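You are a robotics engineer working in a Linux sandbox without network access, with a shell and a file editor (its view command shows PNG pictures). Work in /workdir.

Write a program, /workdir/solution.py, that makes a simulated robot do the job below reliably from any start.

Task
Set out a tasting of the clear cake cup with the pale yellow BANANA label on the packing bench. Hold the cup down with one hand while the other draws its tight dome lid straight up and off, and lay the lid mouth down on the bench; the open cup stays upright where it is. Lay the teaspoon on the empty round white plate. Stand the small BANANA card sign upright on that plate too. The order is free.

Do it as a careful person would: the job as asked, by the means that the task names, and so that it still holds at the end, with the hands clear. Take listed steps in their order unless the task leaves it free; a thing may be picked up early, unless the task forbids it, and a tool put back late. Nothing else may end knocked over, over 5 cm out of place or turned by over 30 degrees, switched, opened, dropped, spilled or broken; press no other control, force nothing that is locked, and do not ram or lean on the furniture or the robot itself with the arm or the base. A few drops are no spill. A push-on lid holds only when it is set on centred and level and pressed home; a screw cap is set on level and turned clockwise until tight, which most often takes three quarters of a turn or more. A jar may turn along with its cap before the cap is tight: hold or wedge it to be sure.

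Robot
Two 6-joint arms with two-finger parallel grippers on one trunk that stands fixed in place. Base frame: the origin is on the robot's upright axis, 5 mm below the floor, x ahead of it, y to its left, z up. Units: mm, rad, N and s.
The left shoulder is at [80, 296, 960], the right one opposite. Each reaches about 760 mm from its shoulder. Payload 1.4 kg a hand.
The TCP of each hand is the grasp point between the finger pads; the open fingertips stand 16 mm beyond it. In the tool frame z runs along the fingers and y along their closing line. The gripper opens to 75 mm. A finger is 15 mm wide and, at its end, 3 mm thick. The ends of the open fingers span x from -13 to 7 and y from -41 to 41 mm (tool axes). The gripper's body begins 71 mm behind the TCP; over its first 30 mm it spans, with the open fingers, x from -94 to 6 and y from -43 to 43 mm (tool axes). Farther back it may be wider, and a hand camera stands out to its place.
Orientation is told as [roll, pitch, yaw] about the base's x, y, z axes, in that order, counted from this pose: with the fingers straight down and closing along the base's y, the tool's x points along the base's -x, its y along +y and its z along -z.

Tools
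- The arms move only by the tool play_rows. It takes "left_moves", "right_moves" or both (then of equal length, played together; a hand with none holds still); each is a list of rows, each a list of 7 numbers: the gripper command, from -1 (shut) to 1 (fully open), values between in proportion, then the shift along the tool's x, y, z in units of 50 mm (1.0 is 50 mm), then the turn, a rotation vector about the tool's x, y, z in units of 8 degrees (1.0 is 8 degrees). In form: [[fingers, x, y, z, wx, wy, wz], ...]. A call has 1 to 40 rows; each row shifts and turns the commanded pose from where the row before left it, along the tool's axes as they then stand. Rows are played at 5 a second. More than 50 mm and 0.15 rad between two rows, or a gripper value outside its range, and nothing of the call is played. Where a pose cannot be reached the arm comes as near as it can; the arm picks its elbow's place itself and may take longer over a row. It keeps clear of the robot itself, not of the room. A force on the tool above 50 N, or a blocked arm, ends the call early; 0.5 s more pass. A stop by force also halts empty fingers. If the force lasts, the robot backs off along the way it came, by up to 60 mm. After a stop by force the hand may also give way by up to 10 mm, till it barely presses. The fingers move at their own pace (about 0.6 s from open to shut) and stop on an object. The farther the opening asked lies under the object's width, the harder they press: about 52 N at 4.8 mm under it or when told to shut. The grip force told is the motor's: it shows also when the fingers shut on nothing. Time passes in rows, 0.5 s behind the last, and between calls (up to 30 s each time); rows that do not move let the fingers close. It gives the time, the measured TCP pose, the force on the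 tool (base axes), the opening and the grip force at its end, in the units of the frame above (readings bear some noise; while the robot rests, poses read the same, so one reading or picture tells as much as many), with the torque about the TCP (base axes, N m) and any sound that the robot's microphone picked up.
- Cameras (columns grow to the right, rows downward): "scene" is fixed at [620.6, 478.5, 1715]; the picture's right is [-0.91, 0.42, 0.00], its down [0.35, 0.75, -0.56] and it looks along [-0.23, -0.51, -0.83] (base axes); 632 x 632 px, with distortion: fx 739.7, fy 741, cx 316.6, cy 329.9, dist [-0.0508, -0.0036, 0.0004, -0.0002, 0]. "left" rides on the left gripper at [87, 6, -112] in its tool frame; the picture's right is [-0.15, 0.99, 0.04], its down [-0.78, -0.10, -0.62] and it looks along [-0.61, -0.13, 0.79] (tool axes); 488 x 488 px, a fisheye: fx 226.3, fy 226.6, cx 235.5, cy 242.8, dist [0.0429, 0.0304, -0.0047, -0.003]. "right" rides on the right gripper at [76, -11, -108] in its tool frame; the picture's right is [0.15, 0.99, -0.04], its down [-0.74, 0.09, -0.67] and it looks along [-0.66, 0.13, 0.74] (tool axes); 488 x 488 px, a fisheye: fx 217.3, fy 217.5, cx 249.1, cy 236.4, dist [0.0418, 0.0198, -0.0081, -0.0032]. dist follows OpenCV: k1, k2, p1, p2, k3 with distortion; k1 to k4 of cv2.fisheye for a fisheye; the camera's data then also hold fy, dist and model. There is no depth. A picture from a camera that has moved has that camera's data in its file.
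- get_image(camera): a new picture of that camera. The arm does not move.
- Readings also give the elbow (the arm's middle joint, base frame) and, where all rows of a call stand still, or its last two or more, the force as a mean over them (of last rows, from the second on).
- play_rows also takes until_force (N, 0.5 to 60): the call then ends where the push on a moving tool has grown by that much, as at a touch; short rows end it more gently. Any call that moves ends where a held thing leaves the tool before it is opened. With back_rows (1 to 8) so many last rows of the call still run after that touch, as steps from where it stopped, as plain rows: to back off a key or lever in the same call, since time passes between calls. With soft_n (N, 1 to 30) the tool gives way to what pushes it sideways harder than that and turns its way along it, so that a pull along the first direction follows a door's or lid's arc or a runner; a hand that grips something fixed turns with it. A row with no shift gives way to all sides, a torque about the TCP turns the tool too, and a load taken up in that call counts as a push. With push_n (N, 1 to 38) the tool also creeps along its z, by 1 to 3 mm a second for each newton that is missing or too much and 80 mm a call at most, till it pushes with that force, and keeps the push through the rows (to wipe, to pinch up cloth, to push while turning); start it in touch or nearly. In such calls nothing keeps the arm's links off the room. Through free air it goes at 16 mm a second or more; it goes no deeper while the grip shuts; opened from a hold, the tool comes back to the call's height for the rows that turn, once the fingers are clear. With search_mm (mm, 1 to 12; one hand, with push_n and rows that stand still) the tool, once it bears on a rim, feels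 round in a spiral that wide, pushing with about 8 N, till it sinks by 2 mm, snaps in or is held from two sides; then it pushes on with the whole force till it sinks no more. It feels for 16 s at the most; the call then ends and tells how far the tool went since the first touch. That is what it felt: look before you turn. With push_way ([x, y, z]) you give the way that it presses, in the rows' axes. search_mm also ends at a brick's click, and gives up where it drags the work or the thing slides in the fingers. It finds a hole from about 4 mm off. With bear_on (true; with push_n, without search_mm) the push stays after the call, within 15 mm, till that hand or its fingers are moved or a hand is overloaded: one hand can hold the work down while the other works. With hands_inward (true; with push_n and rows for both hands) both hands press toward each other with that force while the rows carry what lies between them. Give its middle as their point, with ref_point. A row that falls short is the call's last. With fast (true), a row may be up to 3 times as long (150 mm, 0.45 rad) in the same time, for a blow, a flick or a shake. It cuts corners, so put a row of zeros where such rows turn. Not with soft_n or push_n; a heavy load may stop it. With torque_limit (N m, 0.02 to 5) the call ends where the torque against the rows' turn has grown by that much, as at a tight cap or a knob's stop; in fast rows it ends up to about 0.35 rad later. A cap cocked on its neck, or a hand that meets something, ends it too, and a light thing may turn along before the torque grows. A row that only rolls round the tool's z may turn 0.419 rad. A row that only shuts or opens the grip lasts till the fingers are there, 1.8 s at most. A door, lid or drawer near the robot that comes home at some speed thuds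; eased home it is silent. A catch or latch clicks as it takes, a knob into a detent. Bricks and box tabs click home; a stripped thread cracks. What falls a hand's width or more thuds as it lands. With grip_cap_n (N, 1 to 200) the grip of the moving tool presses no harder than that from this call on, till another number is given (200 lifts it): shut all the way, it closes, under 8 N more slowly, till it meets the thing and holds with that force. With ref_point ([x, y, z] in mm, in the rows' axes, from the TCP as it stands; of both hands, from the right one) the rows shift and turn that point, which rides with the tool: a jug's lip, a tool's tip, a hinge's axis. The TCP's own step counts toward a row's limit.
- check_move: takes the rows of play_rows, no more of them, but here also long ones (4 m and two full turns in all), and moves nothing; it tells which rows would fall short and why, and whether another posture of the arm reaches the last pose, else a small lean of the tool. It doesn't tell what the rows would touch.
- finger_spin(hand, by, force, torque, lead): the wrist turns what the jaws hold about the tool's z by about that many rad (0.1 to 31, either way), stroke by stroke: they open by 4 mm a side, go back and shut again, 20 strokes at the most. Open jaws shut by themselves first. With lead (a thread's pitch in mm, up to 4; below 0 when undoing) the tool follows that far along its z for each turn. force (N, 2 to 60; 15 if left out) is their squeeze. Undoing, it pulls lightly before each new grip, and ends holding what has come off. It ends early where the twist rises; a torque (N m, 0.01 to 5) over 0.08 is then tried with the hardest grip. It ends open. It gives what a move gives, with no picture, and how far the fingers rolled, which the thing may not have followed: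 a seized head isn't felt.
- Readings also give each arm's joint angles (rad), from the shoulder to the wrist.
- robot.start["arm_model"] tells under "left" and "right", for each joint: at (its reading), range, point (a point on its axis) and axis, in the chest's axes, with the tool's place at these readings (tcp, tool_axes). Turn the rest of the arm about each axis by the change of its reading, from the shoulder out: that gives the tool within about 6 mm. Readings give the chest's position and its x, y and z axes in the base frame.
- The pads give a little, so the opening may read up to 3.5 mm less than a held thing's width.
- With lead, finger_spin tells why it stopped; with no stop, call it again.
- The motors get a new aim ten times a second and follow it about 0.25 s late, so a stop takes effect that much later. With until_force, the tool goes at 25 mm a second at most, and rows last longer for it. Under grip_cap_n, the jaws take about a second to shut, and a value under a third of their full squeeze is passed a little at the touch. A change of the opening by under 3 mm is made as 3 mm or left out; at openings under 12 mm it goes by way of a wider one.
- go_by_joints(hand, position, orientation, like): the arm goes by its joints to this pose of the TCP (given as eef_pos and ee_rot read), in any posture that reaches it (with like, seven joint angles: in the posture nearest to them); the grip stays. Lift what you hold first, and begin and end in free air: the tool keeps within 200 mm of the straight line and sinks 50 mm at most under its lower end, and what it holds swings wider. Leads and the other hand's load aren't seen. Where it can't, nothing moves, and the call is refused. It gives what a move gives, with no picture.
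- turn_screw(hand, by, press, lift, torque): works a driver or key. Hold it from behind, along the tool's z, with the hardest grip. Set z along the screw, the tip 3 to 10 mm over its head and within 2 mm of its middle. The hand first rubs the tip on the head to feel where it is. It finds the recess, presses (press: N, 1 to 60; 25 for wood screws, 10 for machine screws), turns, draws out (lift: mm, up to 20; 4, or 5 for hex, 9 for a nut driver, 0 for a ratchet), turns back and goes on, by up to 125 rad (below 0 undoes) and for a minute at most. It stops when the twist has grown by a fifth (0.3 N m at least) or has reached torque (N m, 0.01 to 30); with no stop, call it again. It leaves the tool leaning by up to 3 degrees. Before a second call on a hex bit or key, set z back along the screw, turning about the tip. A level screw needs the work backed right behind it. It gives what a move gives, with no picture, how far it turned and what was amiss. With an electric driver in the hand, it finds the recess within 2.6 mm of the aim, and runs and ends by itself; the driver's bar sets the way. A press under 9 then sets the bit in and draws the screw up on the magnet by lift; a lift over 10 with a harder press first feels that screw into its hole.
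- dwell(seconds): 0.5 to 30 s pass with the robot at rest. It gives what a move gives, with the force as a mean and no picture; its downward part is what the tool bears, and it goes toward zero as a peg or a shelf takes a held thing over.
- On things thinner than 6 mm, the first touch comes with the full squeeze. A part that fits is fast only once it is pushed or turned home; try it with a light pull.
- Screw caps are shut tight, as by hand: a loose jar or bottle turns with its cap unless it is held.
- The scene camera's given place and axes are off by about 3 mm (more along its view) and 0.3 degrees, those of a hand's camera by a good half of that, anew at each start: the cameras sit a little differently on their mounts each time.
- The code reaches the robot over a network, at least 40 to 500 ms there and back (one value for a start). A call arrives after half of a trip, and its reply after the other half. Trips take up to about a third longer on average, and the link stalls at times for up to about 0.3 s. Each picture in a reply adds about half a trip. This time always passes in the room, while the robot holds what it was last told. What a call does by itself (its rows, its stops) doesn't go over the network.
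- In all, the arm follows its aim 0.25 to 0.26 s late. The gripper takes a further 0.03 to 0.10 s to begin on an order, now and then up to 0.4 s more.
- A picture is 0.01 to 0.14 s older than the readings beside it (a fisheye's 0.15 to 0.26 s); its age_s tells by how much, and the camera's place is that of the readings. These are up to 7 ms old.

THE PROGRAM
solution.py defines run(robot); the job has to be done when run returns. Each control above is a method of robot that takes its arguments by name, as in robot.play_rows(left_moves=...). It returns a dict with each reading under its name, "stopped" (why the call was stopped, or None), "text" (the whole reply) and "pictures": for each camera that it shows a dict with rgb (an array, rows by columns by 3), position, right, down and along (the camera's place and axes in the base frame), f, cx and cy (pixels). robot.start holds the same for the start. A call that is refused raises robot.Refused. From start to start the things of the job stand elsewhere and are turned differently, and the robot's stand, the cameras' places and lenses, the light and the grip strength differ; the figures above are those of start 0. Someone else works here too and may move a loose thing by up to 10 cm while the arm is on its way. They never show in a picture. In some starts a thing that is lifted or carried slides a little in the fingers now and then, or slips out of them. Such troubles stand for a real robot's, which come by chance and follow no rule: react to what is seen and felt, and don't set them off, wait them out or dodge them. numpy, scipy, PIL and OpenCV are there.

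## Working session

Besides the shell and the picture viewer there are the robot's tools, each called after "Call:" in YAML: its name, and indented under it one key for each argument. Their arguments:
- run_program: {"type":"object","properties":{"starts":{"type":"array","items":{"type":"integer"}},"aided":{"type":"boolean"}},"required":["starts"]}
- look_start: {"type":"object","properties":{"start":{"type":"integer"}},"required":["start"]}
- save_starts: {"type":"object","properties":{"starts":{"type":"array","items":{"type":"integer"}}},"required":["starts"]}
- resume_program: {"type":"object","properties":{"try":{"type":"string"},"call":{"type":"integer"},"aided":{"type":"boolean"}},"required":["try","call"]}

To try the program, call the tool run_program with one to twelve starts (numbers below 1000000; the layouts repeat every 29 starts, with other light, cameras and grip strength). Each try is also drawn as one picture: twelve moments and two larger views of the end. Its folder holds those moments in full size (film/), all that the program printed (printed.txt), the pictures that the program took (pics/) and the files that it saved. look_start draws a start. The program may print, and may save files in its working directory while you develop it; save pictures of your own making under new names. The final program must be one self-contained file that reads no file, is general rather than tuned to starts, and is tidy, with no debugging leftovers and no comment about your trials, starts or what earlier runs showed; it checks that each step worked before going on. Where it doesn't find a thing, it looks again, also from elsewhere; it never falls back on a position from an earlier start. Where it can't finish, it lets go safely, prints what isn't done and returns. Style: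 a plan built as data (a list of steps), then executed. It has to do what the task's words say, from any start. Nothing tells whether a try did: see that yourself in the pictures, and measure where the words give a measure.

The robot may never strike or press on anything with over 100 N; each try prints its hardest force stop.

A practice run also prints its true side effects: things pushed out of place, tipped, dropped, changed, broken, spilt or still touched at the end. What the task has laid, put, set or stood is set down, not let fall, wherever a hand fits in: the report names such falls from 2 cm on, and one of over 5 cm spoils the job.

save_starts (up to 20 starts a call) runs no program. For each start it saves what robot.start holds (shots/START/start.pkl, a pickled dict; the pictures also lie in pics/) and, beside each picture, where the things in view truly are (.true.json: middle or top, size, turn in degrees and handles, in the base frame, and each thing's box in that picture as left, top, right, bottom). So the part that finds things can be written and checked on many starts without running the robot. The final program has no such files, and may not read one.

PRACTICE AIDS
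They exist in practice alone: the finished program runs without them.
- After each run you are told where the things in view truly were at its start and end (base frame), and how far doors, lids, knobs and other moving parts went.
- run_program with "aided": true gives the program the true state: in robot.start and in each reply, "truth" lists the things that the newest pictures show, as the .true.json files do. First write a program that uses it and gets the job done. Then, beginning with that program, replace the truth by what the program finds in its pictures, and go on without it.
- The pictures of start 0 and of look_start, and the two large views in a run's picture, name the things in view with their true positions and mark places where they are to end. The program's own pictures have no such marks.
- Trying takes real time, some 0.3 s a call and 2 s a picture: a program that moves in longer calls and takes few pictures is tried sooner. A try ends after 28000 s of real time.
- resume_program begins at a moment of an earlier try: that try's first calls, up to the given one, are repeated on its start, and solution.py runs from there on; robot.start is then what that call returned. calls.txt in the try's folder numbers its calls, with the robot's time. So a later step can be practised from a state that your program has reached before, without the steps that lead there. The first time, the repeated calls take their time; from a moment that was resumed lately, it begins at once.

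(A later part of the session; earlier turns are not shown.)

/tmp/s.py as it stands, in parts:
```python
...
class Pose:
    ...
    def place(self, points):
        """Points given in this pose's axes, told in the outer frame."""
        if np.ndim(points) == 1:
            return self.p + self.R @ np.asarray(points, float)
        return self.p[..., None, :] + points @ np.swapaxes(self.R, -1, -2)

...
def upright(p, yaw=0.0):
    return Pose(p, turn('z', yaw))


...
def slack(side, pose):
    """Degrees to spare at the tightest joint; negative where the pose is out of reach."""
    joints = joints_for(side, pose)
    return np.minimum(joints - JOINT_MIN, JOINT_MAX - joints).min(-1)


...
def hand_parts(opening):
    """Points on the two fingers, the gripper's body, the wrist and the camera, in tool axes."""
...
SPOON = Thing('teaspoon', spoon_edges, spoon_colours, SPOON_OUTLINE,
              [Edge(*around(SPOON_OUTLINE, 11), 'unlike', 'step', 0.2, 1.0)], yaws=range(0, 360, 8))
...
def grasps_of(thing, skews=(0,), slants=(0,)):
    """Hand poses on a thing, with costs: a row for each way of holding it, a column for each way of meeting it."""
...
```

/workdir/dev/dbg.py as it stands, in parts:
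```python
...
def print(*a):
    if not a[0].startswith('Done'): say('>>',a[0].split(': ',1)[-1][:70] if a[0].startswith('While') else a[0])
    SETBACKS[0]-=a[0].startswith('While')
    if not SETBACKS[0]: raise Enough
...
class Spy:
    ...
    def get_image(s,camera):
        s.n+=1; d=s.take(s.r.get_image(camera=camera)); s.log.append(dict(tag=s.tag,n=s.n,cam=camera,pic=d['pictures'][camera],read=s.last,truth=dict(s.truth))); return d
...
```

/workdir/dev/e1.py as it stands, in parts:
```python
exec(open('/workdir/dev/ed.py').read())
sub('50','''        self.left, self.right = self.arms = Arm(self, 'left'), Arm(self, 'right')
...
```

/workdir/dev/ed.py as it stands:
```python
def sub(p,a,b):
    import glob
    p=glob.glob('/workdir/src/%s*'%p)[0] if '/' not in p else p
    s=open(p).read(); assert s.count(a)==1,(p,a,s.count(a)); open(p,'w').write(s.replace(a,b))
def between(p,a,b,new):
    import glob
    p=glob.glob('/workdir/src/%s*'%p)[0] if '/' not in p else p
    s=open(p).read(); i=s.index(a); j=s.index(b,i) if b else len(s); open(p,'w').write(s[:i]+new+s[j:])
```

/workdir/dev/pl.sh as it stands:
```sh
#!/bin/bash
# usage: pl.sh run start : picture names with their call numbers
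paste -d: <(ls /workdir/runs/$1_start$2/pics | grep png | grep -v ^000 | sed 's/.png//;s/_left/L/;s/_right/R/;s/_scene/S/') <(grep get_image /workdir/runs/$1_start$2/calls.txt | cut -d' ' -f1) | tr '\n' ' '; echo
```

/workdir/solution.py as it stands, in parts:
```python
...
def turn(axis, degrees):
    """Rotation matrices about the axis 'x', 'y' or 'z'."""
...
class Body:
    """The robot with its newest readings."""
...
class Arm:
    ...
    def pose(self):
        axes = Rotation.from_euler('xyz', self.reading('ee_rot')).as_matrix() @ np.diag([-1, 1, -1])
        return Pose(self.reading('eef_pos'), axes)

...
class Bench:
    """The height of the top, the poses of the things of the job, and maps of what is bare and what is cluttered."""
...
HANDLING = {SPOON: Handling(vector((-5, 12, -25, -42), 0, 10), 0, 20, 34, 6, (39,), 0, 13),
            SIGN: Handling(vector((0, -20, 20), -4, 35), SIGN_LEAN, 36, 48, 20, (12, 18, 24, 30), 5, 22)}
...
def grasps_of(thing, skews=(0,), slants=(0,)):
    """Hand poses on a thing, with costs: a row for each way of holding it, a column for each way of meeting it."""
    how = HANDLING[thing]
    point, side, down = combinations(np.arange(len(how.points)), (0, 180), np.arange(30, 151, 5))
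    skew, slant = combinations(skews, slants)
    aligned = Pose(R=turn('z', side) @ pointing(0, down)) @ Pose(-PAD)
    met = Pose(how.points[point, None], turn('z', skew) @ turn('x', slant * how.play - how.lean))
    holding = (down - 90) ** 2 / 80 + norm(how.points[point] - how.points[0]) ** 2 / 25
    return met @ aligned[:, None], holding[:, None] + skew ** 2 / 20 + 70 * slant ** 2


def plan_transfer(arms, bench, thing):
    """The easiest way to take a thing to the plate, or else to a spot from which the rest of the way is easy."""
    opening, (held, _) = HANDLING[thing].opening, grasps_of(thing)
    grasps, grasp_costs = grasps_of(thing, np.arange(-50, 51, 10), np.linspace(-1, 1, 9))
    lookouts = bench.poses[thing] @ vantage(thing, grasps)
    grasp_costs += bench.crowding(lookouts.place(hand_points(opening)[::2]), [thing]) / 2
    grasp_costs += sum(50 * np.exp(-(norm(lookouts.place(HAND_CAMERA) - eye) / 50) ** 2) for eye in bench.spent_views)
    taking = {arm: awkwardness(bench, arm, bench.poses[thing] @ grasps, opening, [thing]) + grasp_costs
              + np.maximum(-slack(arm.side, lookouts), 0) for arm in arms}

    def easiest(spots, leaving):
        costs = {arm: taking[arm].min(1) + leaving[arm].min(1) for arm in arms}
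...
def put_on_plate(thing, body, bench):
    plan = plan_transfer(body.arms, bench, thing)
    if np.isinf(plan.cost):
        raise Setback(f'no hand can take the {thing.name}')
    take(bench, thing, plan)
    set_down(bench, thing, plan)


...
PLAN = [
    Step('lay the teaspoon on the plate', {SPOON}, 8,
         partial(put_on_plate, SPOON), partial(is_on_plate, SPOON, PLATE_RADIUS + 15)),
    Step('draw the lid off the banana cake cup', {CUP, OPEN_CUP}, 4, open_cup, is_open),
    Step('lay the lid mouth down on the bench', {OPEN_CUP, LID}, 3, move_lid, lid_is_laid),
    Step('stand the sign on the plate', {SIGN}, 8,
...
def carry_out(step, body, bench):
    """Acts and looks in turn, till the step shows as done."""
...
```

Call:
run_program:
  starts: [274,277]

```text
start 274: the program ran to its end; ended at 388 s after 246 calls; force stops 0; side effects: none; picture: runs/111_start274/film.png
truly, at the start (base frame, mm): banana cake cup middle [560.0, 272.0, 924.0], turned -111.0 degrees; teaspoon middle [461.0, 116.0, 904.0], turned 17.0 degrees; side plate middle [473.0, -97.0, 906.0], turned -9.0 degrees; banana sign middle [446.0, -258.0, 922.0], turned 129.0 degrees; banana dome lid middle [560.0, 272.0, 971.0], turned -111.0 degrees; small banana cake middle [560.0, 272.0, 931.0], turned -83.0 degrees; carrot dome lid middle [600.0, -546.0, 971.0], turned -57.0 degrees; small carrot cake middle [600.0, -546.0, 931.0], turned -130.0 degrees; carrot cake cup middle [600.0, -546.0, 924.0], turned -57.0 degrees
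truly, at the end (base frame, mm): banana cake cup middle [532.0, 254.0, 924.0], turned -103.0 degrees; teaspoon middle [473.0, -62.0, 912.0], turned -9.0 degrees; side plate middle [473.0, -97.0, 906.0], turned -9.0 degrees; banana sign middle [469.0, -113.0, 928.0], turned 170.0 degrees; small banana cake middle [532.0, 254.0, 931.0], turned -72.0 degrees; banana dome lid middle [510.0, 114.0, 915.0], turned -132.0 degrees; spare silk sunflower middle [679.0, -298.0, 947.0], turned 84.0 degrees; carrot dome lid middle [600.0, -546.0, 971.0], turned -57.0 degrees; bud pot middle [677.0, -298.0, 922.0], turned 84.0 degrees; small carrot cake middle [600.0, -546.0, 931.0], turned -130.0 degrees; carrot cake cup middle [600.0, -546.0, 924.0], turned -57.0 degrees; cream jug middle [679.0, -136.0, 946.0], turned -162.0 degrees
truly, parts that move: microwave power dial turns from 0 (shut) to 180 (open) degrees: 180 at the start, 180 to 180 on the way, 180 at the end; microwave timer dial turns from 0 (shut) to 300 (open) degrees: 0 at the start, 0 to 0 on the way, 0 at the end; microwave door turns from 0 (shut) to 100 (open) degrees: 0 at the start, 0 to 0 on the way, 0 at the end; left bench cupboard door turns from 0 (shut) to 108 (open) degrees: 0 at the start, 0 to 0 on the way, 0 at the end; stand mixer beater turns from 0 (shut) to 180 (open) degrees: 0 at the start, 0 to 0 on the way, 0 at the end
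While trying to draw the lid off the banana cake cup: the banana cake cup is not where it was.
Done: lay the teaspoon on the plate.
Done: draw the lid off the banana cake cup.
Done: lay the lid mouth down on the bench.
Done: stand the sign on the plate.

start 277: the program ran to its end; ended at 426 s after 276 calls; force stops 0; side effects: none; picture: runs/111_start277/film.png
truly, at the start (base frame, mm): banana cake cup middle [644.0, 302.0, 932.0], turned -88.0 degrees; teaspoon middle [549.0, 245.0, 911.0], turned 136.0 degrees; side plate middle [630.0, -79.0, 914.0], turned 0.0 degrees; banana sign middle [619.0, -272.0, 929.0], turned 159.0 degrees; small banana cake middle [644.0, 302.0, 938.0], turned -60.0 degrees; banana dome lid middle [644.0, 302.0, 979.0], turned -88.0 degrees; left bench cupboard door middle [532.0, 239.0, 514.0], turned to 0.0 degrees (shut 0.0, open 108.0); right bench cupboard door middle [566.0, -326.0, 514.0], turned to 0.0 degrees (shut 0.0, open 108.0)
truly, at the end (base frame, mm): banana cake cup middle [627.0, 305.0, 932.0], turned -71.0 degrees; teaspoon middle [628.0, -115.0, 919.0], turned 4.0 degrees; side plate middle [630.0, -79.0, 914.0], turned 0.0 degrees; banana sign middle [630.0, -68.0, 935.0], turned -173.0 degrees; small banana cake middle [627.0, 304.0, 938.0], turned -44.0 degrees; banana dome lid middle [697.0, 457.0, 923.0], turned -42.0 degrees
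truly, parts that move: left bench cupboard door turns from 0 (shut) to 108 (open) degrees: 0 at the start, 0 to 0 on the way, 0 at the end; right bench cupboard door turns from 0 (shut) to 108 (open) degrees: 0 at the start, 0 to 0 on the way, 0 at the end; microwave timer dial turns from 0 (shut) to 300 (open) degrees: 0 at the start, 0 to 0 on the way, 0 at the end; microwave power dial turns from 0 (shut) to 180 (open) degrees: 180 at the start, 180 to 180 on the way, 180 at the end; microwave door turns from 0 (shut) to 100 (open) degrees: 0 at the start, 0 to 0 on the way, 0 at the end
While trying to lay the teaspoon on the plate: the teaspoon is not where it was.
Done: lay the teaspoon on the plate.
Done: draw the lid off the banana cake cup.
Done: lay the lid mouth down on the bench.
Done: stand the sign on the plate.
```

```bash
cd /workdir && cp solution.py dev/solution_111.py; md5sum solution.py
```

```text
b04586a0cb9b01354c29c201bf763645  solution.py
```

Call:
run_program:
  starts: [280,281,282,283,284,285,286,287,288,289]

```text
start 280: the program ran to its end; ended at 360 s after 235 calls; force stops 0; side effects: none; picture: runs/112_start280/film.png
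truly, at the start (base frame, mm): banana cake cup middle [605.0, 212.0, 932.0], turned -89.0 degrees; teaspoon middle [467.0, 59.0, 911.0], turned 66.0 degrees; side plate middle [562.0, -91.0, 914.0], turned 86.0 degrees; banana sign middle [478.0, -302.0, 930.0], turned -152.0 degrees; small banana cake middle [605.0, 212.0, 939.0], turned -61.0 degrees; banana dome lid middle [605.0, 212.0, 979.0], turned -89.0 degrees; right bench cupboard door middle [397.0, -420.0, 515.0], turned to 0.0 degrees (shut 0.0, open 108.0); bud pot middle [721.0, -356.0, 930.0], turned 84.0 degrees; spare silk sunflower middle [724.0, -355.0, 955.0], turned 84.0 degrees; left bench cupboard door middle [455.0, 143.0, 515.0], turned to 0.0 degrees (shut 0.0, open 108.0); cream jug middle [727.0, -205.0, 954.0], turned -174.0 degrees
truly, at the end (base frame, mm): banana cake cup middle [587.0, 206.0, 932.0], turned -102.0 degrees; teaspoon middle [557.0, -127.0, 920.0], turned 0.0 degrees; side plate middle [562.0, -91.0, 914.0], turned 86.0 degrees; banana sign middle [562.0, -77.0, 936.0], turned -170.0 degrees; small banana cake middle [588.0, 206.0, 939.0], turned -72.0 degrees; banana dome lid middle [499.0, 108.0, 923.0], turned -123.0 degrees; spare silk sunflower middle [724.0, -355.0, 955.0], turned 84.0 degrees; bud pot middle [721.0, -356.0, 930.0], turned 84.0 degrees; cream jug middle [727.0, -205.0, 954.0], turned -174.0 degrees; carrot dome lid middle [702.0, -592.0, 979.0], turned -90.0 degrees
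truly, parts that move: right bench cupboard door turns from 0 (shut) to 108 (open) degrees: 0 at the start, 0 to 0 on the way, 0 at the end; left bench cupboard door turns from 0 (shut) to 108 (open) degrees: 0 at the start, 0 to 0 on the way, 0 at the end; microwave power dial turns from 0 (shut) to 180 (open) degrees: 180 at the start, 180 to 180 on the way, 180 at the end; microwave timer dial turns from 0 (shut) to 300 (open) degrees: 0 at the start, 0 to 0 on the way, 0 at the end; microwave door turns from 0 (shut) to 100 (open) degrees: 0 at the start, 0 to 0 on the way, 0 at the end; microwave turntable turns from 0 (shut) to 90 (open) degrees: 0 at the start, 0 to 0 on the way, 0 at the end
While trying to stand the sign on the plate: the fingers missed the sign.
Done: lay the teaspoon on the plate.
Done: draw the lid off the banana cake cup.
Done: lay the lid mouth down on the bench.
Done: stand the sign on the plate.

start 281: the program ran to its end; ended at 276 s after 180 calls; force stops 0; side effects: none; picture: runs/112_start281/film.png
truly, at the start (base frame, mm): banana cake cup middle [561.0, 320.0, 925.0], turned -103.0 degrees; teaspoon middle [582.0, 103.0, 904.0], turned -165.0 degrees; side plate middle [468.0, -44.0, 907.0], turned 95.0 degrees; banana sign middle [410.0, -278.0, 922.0], turned 48.0 degrees; banana dome lid middle [561.0, 320.0, 972.0], turned -103.0 degrees; small banana cake middle [561.0, 320.0, 931.0], turned -75.0 degrees
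truly, at the end (base frame, mm): banana cake cup middle [571.0, 319.0, 925.0], turned -107.0 degrees; teaspoon middle [470.0, -16.0, 911.0], turned 176.0 degrees; side plate middle [468.0, -44.0, 907.0], turned 95.0 degrees; banana sign middle [470.0, -65.0, 928.0], turned 0.0 degrees; small banana cake middle [570.0, 317.0, 931.0], turned -79.0 degrees; banana dome lid middle [578.0, 156.0, 915.0], turned -69.0 degrees; spare silk sunflower middle [705.0, -268.0, 948.0], turned 84.0 degrees; carrot dome lid middle [687.0, -499.0, 972.0], turned -147.0 degrees; bud pot middle [702.0, -268.0, 923.0], turned 85.0 degrees; small carrot cake middle [687.0, -499.0, 931.0], turned 140.0 degrees; carrot cake cup middle [687.0, -499.0, 925.0], turned -147.0 degrees
truly, parts that move: microwave power dial turns from 0 (shut) to 180 (open) degrees: 180 at the start, 180 to 180 on the way, 180 at the end; microwave timer dial turns from 0 (shut) to 300 (open) degrees: 0 at the start, 0 to 0 on the way, 0 at the end; microwave door turns from 0 (shut) to 100 (open) degrees: 0 at the start, 0 to 0 on the way, 0 at the end; left bench cupboard door turns from 0 (shut) to 108 (open) degrees: 0 at the start, 0 to 0 on the way, 0 at the end; right bench cupboard door turns from 0 (shut) to 108 (open) degrees: 0 at the start, 0 to 0 on the way, 0 at the end
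Done: lay the teaspoon on the plate.
Done: draw the lid off the banana cake cup.
Done: lay the lid mouth down on the bench.
Done: stand the sign on the plate.

start 282: the program ran to its end; ended at 282 s after 170 calls; force stops 0; side effects: none; picture: runs/112_start282/film.png
truly, at the start (base frame, mm): banana cake cup middle [526.0, 153.0, 936.0], turned -84.0 degrees; teaspoon middle [449.0, 46.0, 915.0], turned -19.0 degrees; side plate middle [506.0, -169.0, 918.0], turned -86.0 degrees; banana sign middle [524.0, -355.0, 934.0], turned 58.0 degrees; small banana cake middle [526.0, 153.0, 942.0], turned -56.0 degrees; banana dome lid middle [526.0, 153.0, 983.0], turned -84.0 degrees; cream jug middle [669.0, -212.0, 958.0], turned -125.0 degrees; right bench cupboard door middle [394.0, -472.0, 518.0], turned to 0.0 degrees (shut 0.0, open 108.0); bud pot middle [712.0, -381.0, 934.0], turned 89.0 degrees; spare silk sunflower middle [715.0, -380.0, 959.0], turned 89.0 degrees; left bench cupboard door middle [405.0, 95.0, 518.0], turned to 0.0 degrees (shut 0.0, open 108.0)
truly, at the end (base frame, mm): banana cake cup middle [528.0, 151.0, 936.0], turned -85.0 degrees; teaspoon middle [507.0, -131.0, 924.0], turned 6.0 degrees; side plate middle [508.0, -168.0, 918.0], turned -86.0 degrees; banana sign middle [511.0, -186.0, 940.0], turned 3.0 degrees; small banana cake middle [528.0, 151.0, 942.0], turned -58.0 degrees; cream jug middle [669.0, -212.0, 958.0], turned -125.0 degrees; spare silk sunflower middle [715.0, -380.0, 959.0], turned 89.0 degrees; banana dome lid middle [459.0, 22.0, 926.0], turned -104.0 degrees; bud pot middle [712.0, -381.0, 934.0], turned 89.0 degrees; carrot dome lid middle [694.0, -548.0, 983.0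], turned -131.0 degrees; small carrot cake middle [694.0, -548.0, 942.0], turned 156.0 degrees; carrot cake cup middle [694.0, -548.0, 936.0], turned -131.0 degrees
truly, parts that move: right bench cupboard door turns from 0 (shut) to 108 (open) degrees: 0 at the start, 0 to 0 on the way, 0 at the end; left bench cupboard door turns from 0 (shut) to 108 (open) degrees: 0 at the start, 0 to 0 on the way, 0 at the end; microwave door turns from 0 (shut) to 100 (open) degrees: 0 at the start, 0 to 0 on the way, 0 at the end; microwave power dial turns from 0 (shut) to 180 (open) degrees: 180 at the start, 180 to 180 on the way, 180 at the end; microwave timer dial turns from 0 (shut) to 300 (open) degrees: 0 at the start, 0 to 0 on the way, 0 at the end; microwave turntable turns from 0 (shut) to 90 (open) degrees: 0 at the start, 0 to 0 on the way, 0 at the end; cake turntable turns from 0 (shut) to 360 (open) degrees: -0 at the start, -0 to -0 on the way, -0 at the end; stand mixer beater turns from 0 (shut) to 180 (open) degrees: 0 at the start, 0 to 0 on the way, 0 at the end
Done: lay the teaspoon on the plate.
Done: draw the lid off the banana cake cup.
Done: lay the lid mouth down on the bench.
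Done: stand the sign on the plate.

start 283: the program ran to its end; ended at 274 s after 172 calls; force stops 0; side effects: none; picture: runs/112_start283/film.png
truly, at the start (base frame, mm): banana cake cup middle [524.0, 137.0, 934.0], turned -78.0 degrees; teaspoon middle [431.0, -20.0, 913.0], turned -139.0 degrees; side plate middle [469.0, -172.0, 916.0], turned 98.0 degrees; banana sign middle [451.0, -317.0, 930.0], turned -11.0 degrees; banana dome lid middle [524.0, 137.0, 981.0], turned -78.0 degrees; small banana cake middle [524.0, 137.0, 940.0], turned -50.0 degrees; carrot dome lid middle [599.0, -618.0, 981.0], turned -153.0 degrees; small carrot cake middle [599.0, -618.0, 940.0], turned 134.0 degrees; carrot cake cup middle [599.0, -618.0, 934.0], turned -153.0 degrees; spare silk sunflower middle [663.0, -411.0, 957.0], turned 85.0 degrees; bud pot middle [660.0, -411.0, 932.0], turned 85.0 degrees
truly, at the end (base frame, mm): banana cake cup middle [525.0, 138.0, 934.0], turned -78.0 degrees; teaspoon middle [472.0, -208.0, 920.0], turned -177.0 degrees; side plate middle [469.0, -177.0, 916.0], turned 97.0 degrees; banana sign middle [462.0, -160.0, 937.0], turned 4.0 degrees; small banana cake middle [525.0, 138.0, 940.0], turned -53.0 degrees; spare silk sunflower middle [663.0, -411.0, 957.0], turned 85.0 degrees; cream jug middle [655.0, -250.0, 956.0], turned 152.0 degrees; bud pot middle [660.0, -411.0, 932.0], turned 85.0 degrees; banana dome lid middle [432.0, 16.0, 924.0], turned -113.0 degrees; carrot dome lid middle [599.0, -618.0, 981.0], turned -153.0 degrees; small carrot cake middle [599.0, -618.0, 940.0], turned 134.0 degrees; carrot cake cup middle [599.0, -618.0, 934.0], turned -153.0 degrees; microwave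 door middle [790.0, 172.0, 1047.0], turned to 0.0 degrees (shut 0.0, open 100.0)
truly, parts that move: microwave door turns from 0 (shut) to 100 (open) degrees: 0 at the start, 0 to 0 on the way, 0 at the end; microwave power dial turns from 0 (shut) to 180 (open) degrees: 180 at the start, 180 to 180 on the way, 180 at the end; microwave timer dial turns from 0 (shut) to 300 (open) degrees: 0 at the start, 0 to 0 on the way, 0 at the end; left bench cupboard door turns from 0 (shut) to 108 (open) degrees: 0 at the start, 0 to 0 on the way, 0 at the end; microwave turntable turns from 0 (shut) to 90 (open) degrees: 0 at the start, 0 to 0 on the way, 0 at the end
Done: lay the teaspoon on the plate.
Done: draw the lid off the banana cake cup.
Done: lay the lid mouth down on the bench.
Done: stand the sign on the plate.

start 284: the program ran to its end; ended at 263 s after 173 calls; force stops 0; side effects: none; picture: runs/112_start284/film.png
truly, at the start (base frame, mm): banana cake cup middle [510.0, 287.0, 927.0], turned -90.0 degrees; teaspoon middle [513.0, 144.0, 906.0], turned 143.0 degrees; side plate middle [492.0, -77.0, 909.0], turned 121.0 degrees; banana sign middle [523.0, -272.0, 924.0], turned 163.0 degrees; small banana cake middle [510.0, 287.0, 933.0], turned -62.0 degrees; banana dome lid middle [510.0, 287.0, 974.0], turned -90.0 degrees; glass of glaze middle [642.0, 93.0, 941.0], turned 146.0 degrees; left bench cupboard door middle [390.0, 172.0, 509.0], turned to 0.0 degrees (shut 0.0, open 108.0); right bench cupboard door middle [447.0, -391.0, 509.0], turned to 0.0 degrees (shut 0.0, open 108.0); spare silk sunflower middle [754.0, -262.0, 950.0], turned 96.0 degrees; bud pot middle [752.0, -263.0, 925.0], turned 96.0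 degrees
truly, at the end (base frame, mm): banana cake cup middle [512.0, 281.0, 927.0], turned -91.0 degrees; teaspoon middle [500.0, -41.0, 914.0], turned 175.0 degrees; side plate middle [494.0, -75.0, 909.0], turned 120.0 degrees; banana sign middle [481.0, -93.0, 930.0], turned 179.0 degrees; small banana cake middle [512.0, 282.0, 933.0], turned -62.0 degrees; banana dome lid middle [501.0, 125.0, 917.0], turned -131.0 degrees; microwave door middle [775.0, 334.0, 1040.0], turned to 0.0 degrees (shut 0.0, open 100.0); spare silk sunflower middle [754.0, -262.0, 950.0], turned 96.0 degrees; glass of glaze middle [642.0, 93.0, 941.0], turned 146.0 degrees; bud pot middle [752.0, -263.0, 925.0], turned 96.0 degrees
truly, parts that move: left bench cupboard door turns from 0 (shut) to 108 (open) degrees: 0 at the start, 0 to 0 on the way, 0 at the end; right bench cupboard door turns from 0 (shut) to 108 (open) degrees: 0 at the start, 0 to 0 on the way, 0 at the end; microwave door turns from 0 (shut) to 100 (open) degrees: 0 at the start, 0 to 0 on the way, 0 at the end; microwave power dial turns from 0 (shut) to 180 (open) degrees: 180 at the start, 180 to 180 on the way, 180 at the end; microwave timer dial turns from 0 (shut) to 300 (open) degrees: 0 at the start, 0 to 0 on the way, 0 at the end; microwave turntable turns from 0 (shut) to 90 (open) degrees: 0 at the start, 0 to 0 on the way, 0 at the end
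Done: lay the teaspoon on the plate.
Done: draw the lid off the banana cake cup.
Done: lay the lid mouth down on the bench.
Done: stand the sign on the plate.

start 285: the program ran to its end; ended at 395 s after 227 calls; force stops 0; side effects: none; picture: runs/112_start285/film.png
truly, at the start (base frame, mm): banana cake cup middle [609.0, 214.0, 922.0], turned -106.0 degrees; teaspoon middle [503.0, 142.0, 901.0], turned -69.0 degrees; side plate middle [556.0, -138.0, 904.0], turned -18.0 degrees; banana sign middle [536.0, -321.0, 920.0], turned -175.0 degrees; small banana cake middle [609.0, 214.0, 929.0], turned -78.0 degrees; banana dome lid middle [609.0, 214.0, 969.0], turned -106.0 degrees; right bench cupboard door middle [429.0, -414.0, 505.0], turned to 0.0 degrees (shut 0.0, open 108.0); left bench cupboard door middle [484.0, 150.0, 505.0], turned to 0.0 degrees (shut 0.0, open 108.0); cream jug middle [723.0, -212.0, 944.0], turned -130.0 degrees; glass of glaze middle [747.0, 30.0, 937.0], turned 105.0 degrees; spare silk sunflower middle [756.0, -347.0, 945.0], turned 84.0 degrees; bud pot middle [753.0, -347.0, 920.0], turned 84.0 degrees
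truly, at the end (base frame, mm): banana cake cup middle [581.0, 206.0, 922.0], turned -96.0 degrees; teaspoon middle [576.0, -109.0, 908.0], turned -25.0 degrees; side plate middle [557.0, -136.0, 904.0], turned -18.0 degrees; banana sign middle [555.0, -145.0, 926.0], turned 159.0 degrees; small banana cake middle [581.0, 205.0, 929.0], turned -65.0 degrees; banana dome lid middle [535.0, 67.0, 913.0], turned -135.0 degrees; spare silk sunflower middle [756.0, -347.0, 945.0], turned 84.0 degrees; cream jug middle [723.0, -212.0, 944.0], turned -130.0 degrees; bud pot middle [753.0, -347.0, 920.0], turned 84.0 degrees
truly, parts that move: right bench cupboard door turns from 0 (shut) to 108 (open) degrees: 0 at the start, 0 to 0 on the way, 0 at the end; left bench cupboard door turns from 0 (shut) to 108 (open) degrees: 0 at the start, 0 to 0 on the way, 0 at the end; microwave power dial turns from 0 (shut) to 180 (open) degrees: 180 at the start, 180 to 180 on the way, 180 at the end; microwave timer dial turns from 0 (shut) to 300 (open) degrees: 0 at the start, 0 to 0 on the way, 0 at the end; microwave door turns from 0 (shut) to 100 (open) degrees: 0 at the start, 0 to 0 on the way, 0 at the end
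Done: lay the teaspoon on the plate.
Done: draw the lid off the banana cake cup.
Done: lay the lid mouth down on the bench.
Done: stand the sign on the plate.

start 286: the program ran to its end; ended at 488 s after 248 calls; force stops 0; side effects: none; picture: runs/112_start286/film.png
truly, at the start (base frame, mm): banana cake cup middle [655.0, 243.0, 931.0], turned -87.0 degrees; teaspoon middle [633.0, 58.0, 911.0], turned -144.0 degrees; side plate middle [578.0, -101.0, 913.0], turned 174.0 degrees; banana sign middle [549.0, -284.0, 929.0], turned -5.0 degrees; small banana cake middle [655.0, 243.0, 938.0], turned -59.0 degrees; banana dome lid middle [655.0, 243.0, 978.0], turned -87.0 degrees; right bench cupboard door middle [477.0, -391.0, 514.0], turned to 0.0 degrees (shut 0.0, open 108.0); cream jug middle [776.0, -168.0, 953.0], turned 119.0 degrees; spare silk sunflower middle [805.0, -331.0, 954.0], turned 83.0 degrees; bud pot middle [802.0, -331.0, 929.0], turned 83.0 degrees; left bench cupboard door middle [543.0, 172.0, 514.0], turned to 0.0 degrees (shut 0.0, open 108.0)
truly, at the end (base frame, mm): banana cake cup middle [663.0, 240.0, 931.0], turned -90.0 degrees; teaspoon middle [724.0, 85.0, 911.0], turned -144.0 degrees; side plate middle [578.0, -101.0, 913.0], turned 174.0 degrees; banana sign middle [581.0, -115.0, 935.0], turned 12.0 degrees; banana dome lid middle [624.0, 386.0, 922.0], turned -72.0 degrees; small banana cake middle [662.0, 238.0, 938.0], turned -63.0 degrees; spare silk sunflower middle [805.0, -331.0, 954.0], turned 83.0 degrees
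truly, parts that move: right bench cupboard door turns from 0 (shut) to 108 (open) degrees: 0 at the start, 0 to 0 on the way, 0 at the end; left bench cupboard door turns from 0 (shut) to 108 (open) degrees: 0 at the start, 0 to 0 on the way, 0 at the end; microwave timer dial turns from 0 (shut) to 300 (open) degrees: 0 at the start, 0 to 0 on the way, 0 at the end; microwave power dial turns from 0 (shut) to 180 (open) degrees: 180 at the start, 180 to 180 on the way, 180 at the end; microwave door turns from 0 (shut) to 100 (open) degrees: 0 at the start, 0 to 0 on the way, 0 at the end
While trying to lay the teaspoon on the plate: the fingers missed the teaspoon.
While trying to lay the teaspoon on the plate: no hand can take the teaspoon.
While trying to lay the teaspoon on the plate: no hand can take the teaspoon.
While trying to lay the teaspoon on the plate: no hand can take the teaspoon.
While trying to lay the teaspoon on the plate: no hand can take the teaspoon.
While trying to lay the teaspoon on the plate: no hand can take the teaspoon.
While trying to lay the teaspoon on the plate: no hand can take the teaspoon.
While trying to lay the teaspoon on the plate: no hand can take the teaspoon.
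NOT done: lay the teaspoon on the plate.
Done: draw the lid off the banana cake cup.
Done: lay the lid mouth down on the bench.
Done: stand the sign on the plate.

start 287: the program ran to its end; ended at 306 s after 226 calls; force stops 0; side effects: none; picture: runs/112_start287/film.png
truly, at the start (base frame, mm): banana cake cup middle [541.0, 259.0, 931.0], turned -74.0 degrees; teaspoon middle [560.0, 127.0, 910.0], turned -140.0 degrees; side plate middle [530.0, -89.0, 913.0], turned -169.0 degrees; banana sign middle [508.0, -244.0, 927.0], turned 120.0 degrees; small banana cake middle [541.0, 259.0, 937.0], turned -46.0 degrees; banana dome lid middle [541.0, 259.0, 978.0], turned -74.0 degrees; left bench cupboard door middle [428.0, 202.0, 513.0], turned to 0.0 degrees (shut 0.0, open 108.0); right bench cupboard door middle [452.0, -364.0, 513.0], turned to 0.0 degrees (shut 0.0, open 108.0); carrot cake cup middle [711.0, -430.0, 931.0], turned -82.0 degrees; small carrot cake middle [711.0, -430.0, 937.0], turned -155.0 degrees; carrot dome lid middle [711.0, -430.0, 978.0], turned -82.0 degrees
truly, at the end (base frame, mm): banana cake cup middle [530.0, 262.0, 931.0], turned -62.0 degrees; teaspoon middle [538.0, -58.0, 918.0], turned 166.0 degrees; side plate middle [529.0, -88.0, 913.0], turned -169.0 degrees; banana sign middle [514.0, -106.0, 934.0], turned 177.0 degrees; small banana cake middle [531.0, 262.0, 937.0], turned -33.0 degrees; banana dome lid middle [577.0, 107.0, 921.0], turned -88.0 degrees; carrot dome lid middle [711.0, -430.0, 978.0], turned -82.0 degrees; small carrot cake middle [711.0, -430.0, 937.0], turned -155.0 degrees; carrot cake cup middle [711.0, -430.0, 931.0], turned -82.0 degrees; spare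 silk sunflower middle [766.0, -253.0, 954.0], turned 92.0 degrees; cream jug middle [696.0, -86.0, 953.0], turned 127.0 degrees; bud pot middle [764.0, -254.0, 929.0], turned 92.0 degrees; microwave door middle [822.0, 341.0, 1044.0], turned to 0.0 degrees (shut 0.0, open 100.0)
truly, parts that move: left bench cupboard door turns from 0 (shut) to 108 (open) degrees: 0 at the start, 0 to 0 on the way, 0 at the end; right bench cupboard door turns from 0 (shut) to 108 (open) degrees: 0 at the start, 0 to 0 on the way, 0 at the end; microwave door turns from 0 (shut) to 100 (open) degrees: 0 at the start, 0 to 0 on the way, 0 at the end; microwave power dial turns from 0 (shut) to 180 (open) degrees: 180 at the start, 180 to 180 on the way, 180 at the end; microwave timer dial turns from 0 (shut) to 300 (open) degrees: 0 at the start, 0 to 0 on the way, 0 at the end
Done: lay the teaspoon on the plate.
Done: draw the lid off the banana cake cup.
Done: lay the lid mouth down on the bench.
Done: stand the sign on the plate.

start 288: the program ran to its end; ended at 263 s after 175 calls; force stops 0; side effects: none; picture: runs/112_start288/film.png
truly, at the start (base frame, mm): banana cake cup middle [523.0, 143.0, 932.0], turned -94.0 degrees; teaspoon middle [477.0, -24.0, 911.0], turned 163.0 degrees; side plate middle [504.0, -177.0, 914.0], turned 85.0 degrees; banana sign middle [521.0, -389.0, 929.0], turned 35.0 degrees; small banana cake middle [523.0, 143.0, 938.0], turned -66.0 degrees; banana dome lid middle [523.0, 143.0, 978.0], turned -94.0 degrees; bud pot middle [692.0, -395.0, 930.0], turned 86.0 degrees; spare silk sunflower middle [694.0, -395.0, 955.0], turned 86.0 degrees; right bench cupboard door middle [370.0, -471.0, 514.0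], turned to 0.0 degrees (shut 0.0, open 108.0); cream jug middle [712.0, -200.0, 954.0], turned -139.0 degrees; left bench cupboard door middle [408.0, 94.0, 514.0], turned to 0.0 degrees (shut 0.0, open 108.0)
truly, at the end (base frame, mm): banana cake cup middle [525.0, 139.0, 932.0], turned -96.0 degrees; teaspoon middle [508.0, -210.0, 919.0], turned -178.0 degrees; side plate middle [504.0, -177.0, 914.0], turned 85.0 degrees; banana sign middle [503.0, -157.0, 935.0], turned 4.0 degrees; small banana cake middle [525.0, 140.0, 938.0], turned -67.0 degrees; spare silk sunflower middle [694.0, -395.0, 955.0], turned 86.0 degrees; bud pot middle [692.0, -395.0, 930.0], turned 86.0 degrees; banana dome lid middle [446.0, 1.0, 922.0], turned -118.0 degrees; cream jug middle [712.0, -200.0, 954.0], turned -139.0 degrees
truly, parts that move: right bench cupboard door turns from 0 (shut) to 108 (open) degrees: 0 at the start, 0 to 0 on the way, 0 at the end; left bench cupboard door turns from 0 (shut) to 108 (open) degrees: 0 at the start, 0 to 0 on the way, 0 at the end; microwave door turns from 0 (shut) to 100 (open) degrees: 0 at the start, 0 to 0 on the way, 0 at the end; microwave power dial turns from 0 (shut) to 180 (open) degrees: 180 at the start, 180 to 180 on the way, 180 at the end; microwave timer dial turns from 0 (shut) to 300 (open) degrees: 0 at the start, 0 to 0 on the way, 0 at the end; microwave turntable turns from 0 (shut) to 90 (open) degrees: 0 at the start, 0 to 0 on the way, 0 at the end; cake turntable turns from 0 (shut) to 360 (open) degrees: 0 at the start, 0 to 0 on the way, 0 at the end
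Done: lay the teaspoon on the plate.
Done: draw the lid off the banana cake cup.
Done: lay the lid mouth down on the bench.
Done: stand the sign on the plate.

start 289: the program ran to its end; ended at 339 s after 188 calls; force stops 0; side effects: none; picture: runs/112_start289/film.png
truly, at the start (base frame, mm): banana cake cup middle [577.0, 120.0, 919.0], turned -113.0 degrees; teaspoon middle [559.0, -34.0, 898.0], turned -20.0 degrees; side plate middle [510.0, -245.0, 901.0], turned 11.0 degrees; banana sign middle [449.0, -462.0, 915.0], turned 12.0 degrees; small banana cake middle [577.0, 120.0, 925.0], turned -85.0 degrees; banana dome lid middle [577.0, 120.0, 966.0], turned -113.0 degrees; glass of glaze middle [693.0, -86.0, 933.0], turned 68.0 degrees; right bench cupboard door middle [407.0, -506.0, 501.0], turned to 0.0 degrees (shut 0.0, open 108.0); spare silk sunflower middle [734.0, -442.0, 942.0], turned 84.0 degrees; bud pot middle [731.0, -442.0, 917.0], turned 84.0 degrees
truly, at the end (base frame, mm): banana cake cup middle [581.0, 121.0, 919.0], turned -108.0 degrees; teaspoon middle [514.0, -212.0, 905.0], turned 5.0 degrees; side plate middle [510.0, -245.0, 901.0], turned 11.0 degrees; banana sign middle [503.0, -255.0, 921.0], turned 7.0 degrees; small banana cake middle [581.0, 121.0, 925.0], turned -81.0 degrees; banana dome lid middle [563.0, -44.0, 909.0], turned -144.0 degrees; spare silk sunflower middle [734.0, -442.0, 942.0], turned 84.0 degrees; bud pot middle [731.0, -442.0, 917.0], turned 84.0 degrees; cream jug middle [751.0, -279.0, 941.0], turned -153.0 degrees; glass of glaze middle [693.0, -86.0, 933.0], turned 68.0 degrees
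truly, parts that move: right bench cupboard door turns from 0 (shut) to 108 (open) degrees: 0 at the start, 0 to 0 on the way, 0 at the end; microwave door turns from 0 (shut) to 100 (open) degrees: 0 at the start, 0 to 0 on the way, 0 at the end; microwave power dial turns from 0 (shut) to 180 (open) degrees: 180 at the start, 180 to 180 on the way, 180 at the end; microwave timer dial turns from 0 (shut) to 300 (open) degrees: 0 at the start, 0 to 0 on the way, 0 at the end; left bench cupboard door turns from 0 (shut) to 108 (open) degrees: 0 at the start, 0 to 0 on the way, 0 at the end; stand mixer beater turns from 0 (shut) to 180 (open) degrees: 0 at the start, 0 to 0 on the way, 0 at the end
While trying to stand the sign on the plate: the fingers missed the sign.
Done: lay the teaspoon on the plate.
Done: draw the lid off the banana cake cup.
Done: lay the lid mouth down on the bench.
Done: stand the sign on the plate.
```

```bash
cd /workdir && cat src/[0-9]*.py > /tmp/s.py && cat >> /tmp/s.py <<'EOF'
np.set_printoptions(linewidth=200)
sp=upright((724,85,905),-144)
for slant in (0,20,30,40,50,60,70):
  for sg in (1,-1):
    skews=np.arange(-60,61,10)
    g,c=grasps_of(SPOON,skews,(sg*slant/20,))
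    P=sp@g
    head=P.place(np.concatenate(hand_parts(34)[2:]))[...,2].min(-1)-905
    sl=np.where(head>6,slack('left',P),-999)
    i,j=np.unravel_index(np.argmax(sl),sl.shape)
    print(sg*slant,round(sl[i,j]),'skew',skews[j],'z',P.R[i,j,:,2].round(2),'y',P.R[i,j,:,1].round(2),'head',round(head[i,j]))
EOF
python3 /tmp/s.py; bash dev/pl.sh 112 286 | head -c 400
```

```text
0 -28 skew -20 z [ 0.62  0.18 -0.77] y [ 0.28 -0.96  0.  ] head 12
0 -28 skew -20 z [ 0.62  0.18 -0.77] y [ 0.28 -0.96  0.  ] head 12
20 -14 skew -10 z [ 0.64 -0.   -0.77] y [ 0.41 -0.84  0.34] head 7
-20 -32 skew -60 z [ 0.74 -0.07 -0.66] y [0.38 0.86 0.34] head 9
30 -8 skew -10 z [ 0.64 -0.17 -0.75] y [ 0.38 -0.78  0.5 ] head 8
-30 -43 skew -60 z [ 0.63  0.19 -0.75] y [-0.35 -0.79 -0.5 ] head 8
40 24 skew -10 z [ 0.79 -0.16 -0.59] y [-0.34  0.69 -0.64] head 12
-40 -43 skew -60 z [ 0.79  0.19 -0.59] y [0.31 0.7  0.64] head 12
50 41 skew 0 z [ 0.86 -0.1  -0.49] y [-0.38  0.52 -0.77] head 7
-50 -36 skew -60 z [ 0.83  0.27 -0.49] y [0.26 0.59 0.77] head 7
60 42 skew 10 z [ 0.82 -0.32 -0.47] y [-0.36  0.35 -0.87] head 8
-60 -96 skew -60 z [ 0.71  0.55 -0.45] y [0.2  0.46 0.87] head 7
70 -999 skew -60 z [-0.98 -0.08 -0.17] y [-0.14 -0.31  0.94] head -20
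-70 -999 skew -60 z [-0.6   0.78 -0.17] y [-0.14 -0.31 -0.94] head -20
006S:5 008L:7 012R:10 018L:15 030L:25 058S:48 060L:50 064R:53 069S:57 071L:59 074R:62 080S:66 082L:68 085R:71 091S:75 093L:77 096R:80 101S:84 103L:86 106R:89 111S:93 113L:95 116R:98 121S:102 123L:104 126R:107 131S:111 133L:113 136R:116 142R:121 146R:125 150L:129 155L:133 169R:147 175R:152 218S:192 220L:194 223R:197 227R:201 239R:212 243R:216 261S:233 263L:235 266R:238 271S:242 273L:244 276R:247 
```

View /workdir/runs/112_start286/film.png

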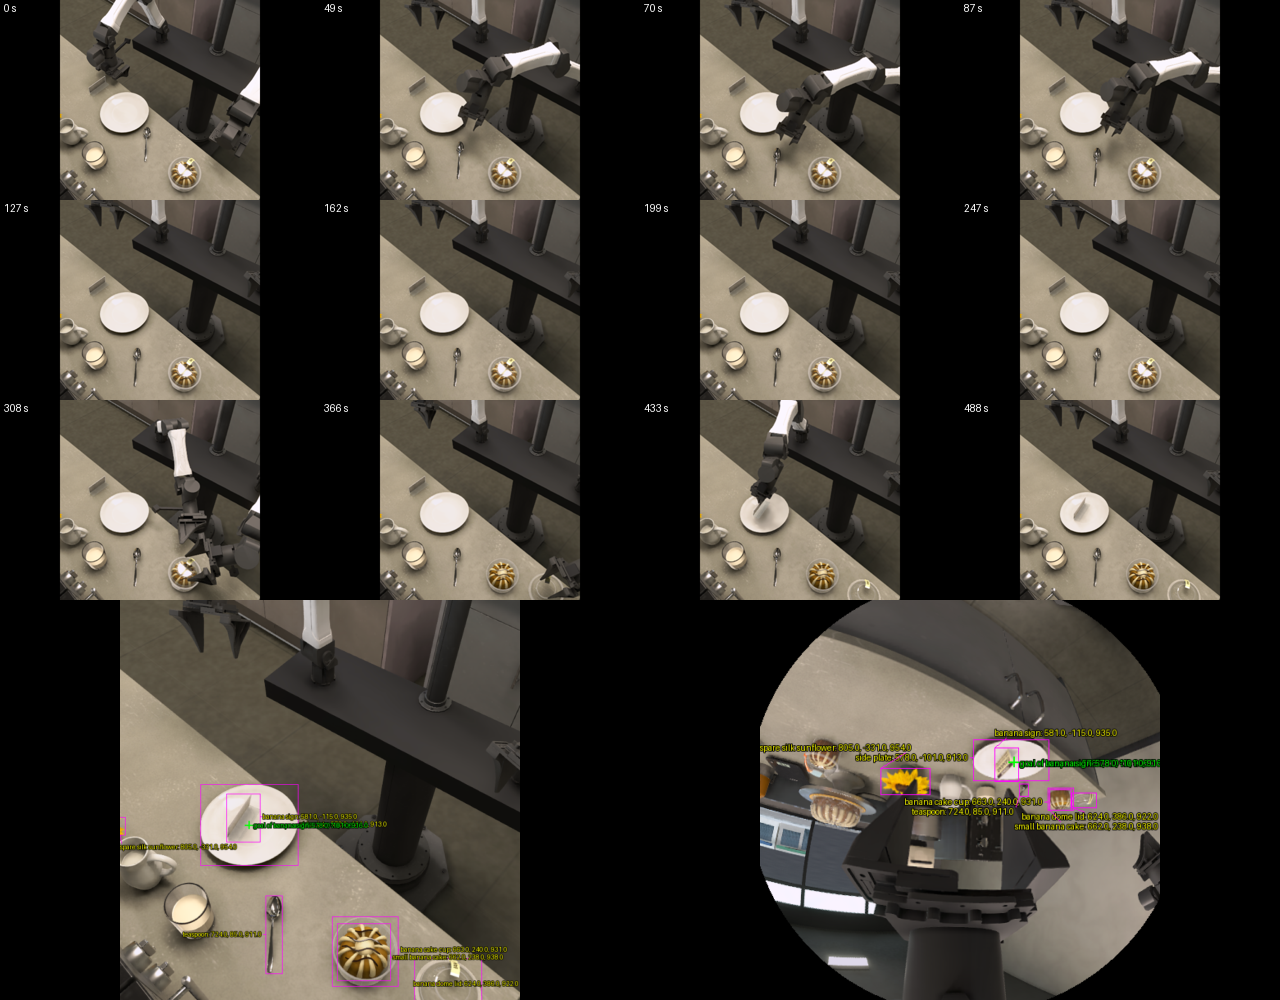

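```bash
cd /workdir && cp -r src dev/src_112 && python3 - <<'EOF'
exec(open('/workdir/dev/ed.py').read())
sub('70','''def plan_transfer(arms, bench, thing):''','''def plan_transfer(arms, bench, thing, slants):''')
sub('70','''np.arange(-50, 51, 10), np.linspace(-1, 1, 9))''','''np.arange(-50, 51, 10), slants)''')
sub('70','''turn('x', slant * how.play - how.lean))''','''turn('x', slant - how.lean))''')
sub('70','''70 * slant ** 2''','''70 * (slant / how.play) ** 2''')
sub('75','''    plan = plan_transfer(body.arms, bench, thing)
    if np.isinf(plan.cost):
''','''    plan = plan_transfer(body.arms, bench, thing, np.linspace(-1, 1, 9) * HANDLING[thing].play)
    if np.isinf(plan.cost):  # a hand that is rolled on its side reaches farther
        plan = plan_transfer(body.arms, bench, thing, np.arange(-50, 51, 5))
    if np.isinf(plan.cost):
''')
EOF
cat > dev/t17.py <<'EOF'
def tell(tag,arm):
    t=arm.body.robot.get_image(camera='scene').get('truth') or []
    print(tag,arm.side[0],arm.pose.p.round().astype(int),round(arm.width,1),[np.r_[x['centre'],x['yaw'],x['tilt']].round().astype(int).tolist() for x in t if x['name'] in ('teaspoon',)])
for name in ('grip',):
    def wrapit(name=name,f=getattr(Arm,name)):
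        def g(self,*a,**k):
            try: return f(self,*a,**k)
            finally: tell(name,self)
        setattr(Arm,name,g)
    wrapit()
_t=take
def take(bench,thing,plan):
    g=bench.poses[thing]@plan.grasp
    print('plan',round(plan.cost),g.R[:,2].round(2),g.R[:,1].round(2),round(slack(plan.arm.side,g)),plan.spot.p.round(),round(plan.spot.yaw)); _t(bench,thing,plan)
def run(robot):
    body,bench=Body(robot),Bench()
    step=PLAN[0]._replace(attempts=4); carry_out(step,body,bench); print(step.is_done(bench))
EOF
cat src/[0-9]*.py dev/t17.py > solution.py; python3 -m py_compile solution.py
```

```text
(no output)
```

Call:
resume_program:
  try: "112_start286"
  call: 47
  aided: true

```text
start 286: the program ran to its end; ended at 212 s after 77 calls; force stops 0; side effects: none; picture: runs/113_start286/film.png
truly, at the start (base frame, mm): banana cake cup middle [655.0, 243.0, 931.0], turned -87.0 degrees; teaspoon middle [633.0, 58.0, 911.0], turned -144.0 degrees; side plate middle [578.0, -101.0, 913.0], turned 174.0 degrees; banana sign middle [549.0, -284.0, 929.0], turned -5.0 degrees; small banana cake middle [655.0, 243.0, 938.0], turned -59.0 degrees; banana dome lid middle [655.0, 243.0, 978.0], turned -87.0 degrees; right bench cupboard door middle [477.0, -391.0, 514.0], turned to 0.0 degrees (shut 0.0, open 108.0); cream jug middle [776.0, -168.0, 953.0], turned 119.0 degrees; spare silk sunflower middle [805.0, -331.0, 954.0], turned 83.0 degrees; bud pot middle [802.0, -331.0, 929.0], turned 83.0 degrees; left bench cupboard door middle [543.0, 172.0, 514.0], turned to 0.0 degrees (shut 0.0, open 108.0)
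truly, at the end (base frame, mm): banana cake cup middle [655.0, 243.0, 931.0], turned -87.0 degrees; teaspoon middle [583.0, -68.0, 918.0], turned 161.0 degrees; side plate middle [578.0, -101.0, 913.0], turned 174.0 degrees; banana sign middle [549.0, -284.0, 929.0], turned -5.0 degrees; banana dome lid middle [655.0, 243.0, 978.0], turned -87.0 degrees; small banana cake middle [655.0, 243.0, 938.0], turned -59.0 degrees; spare silk sunflower middle [805.0, -331.0, 954.0], turned 83.0 degrees
truly, parts that move: right bench cupboard door turns from 0 (shut) to 108 (open) degrees: 0 at the start, 0 to 0 on the way, 0 at the end; left bench cupboard door turns from 0 (shut) to 108 (open) degrees: 0 at the start, 0 to 0 on the way, 0 at the end; microwave timer dial turns from 0 (shut) to 300 (open) degrees: 0 at the start, 0 to 0 on the way, 0 at the end; microwave power dial turns from 0 (shut) to 180 (open) degrees: 180 at the start, 180 to 180 on the way, 180 at the end; microwave door turns from 0 (shut) to 100 (open) degrees: 0 at the start, 0 to 0 on the way, 0 at the end
plan 360 [ 0.77 -0.12 -0.63] [-0.35  0.74 -0.57] 13 [576. -65. 911.] 160
grip l [716  72 927] 3.6 [[734, 76, 911, -160, 16]]
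grip l [559 -58 958] 4.0 [[575, -60, 939, 155, 53]]
grip l [564 -61 940] 16.5 [[583, -69, 918, 160, 21]]
True
```

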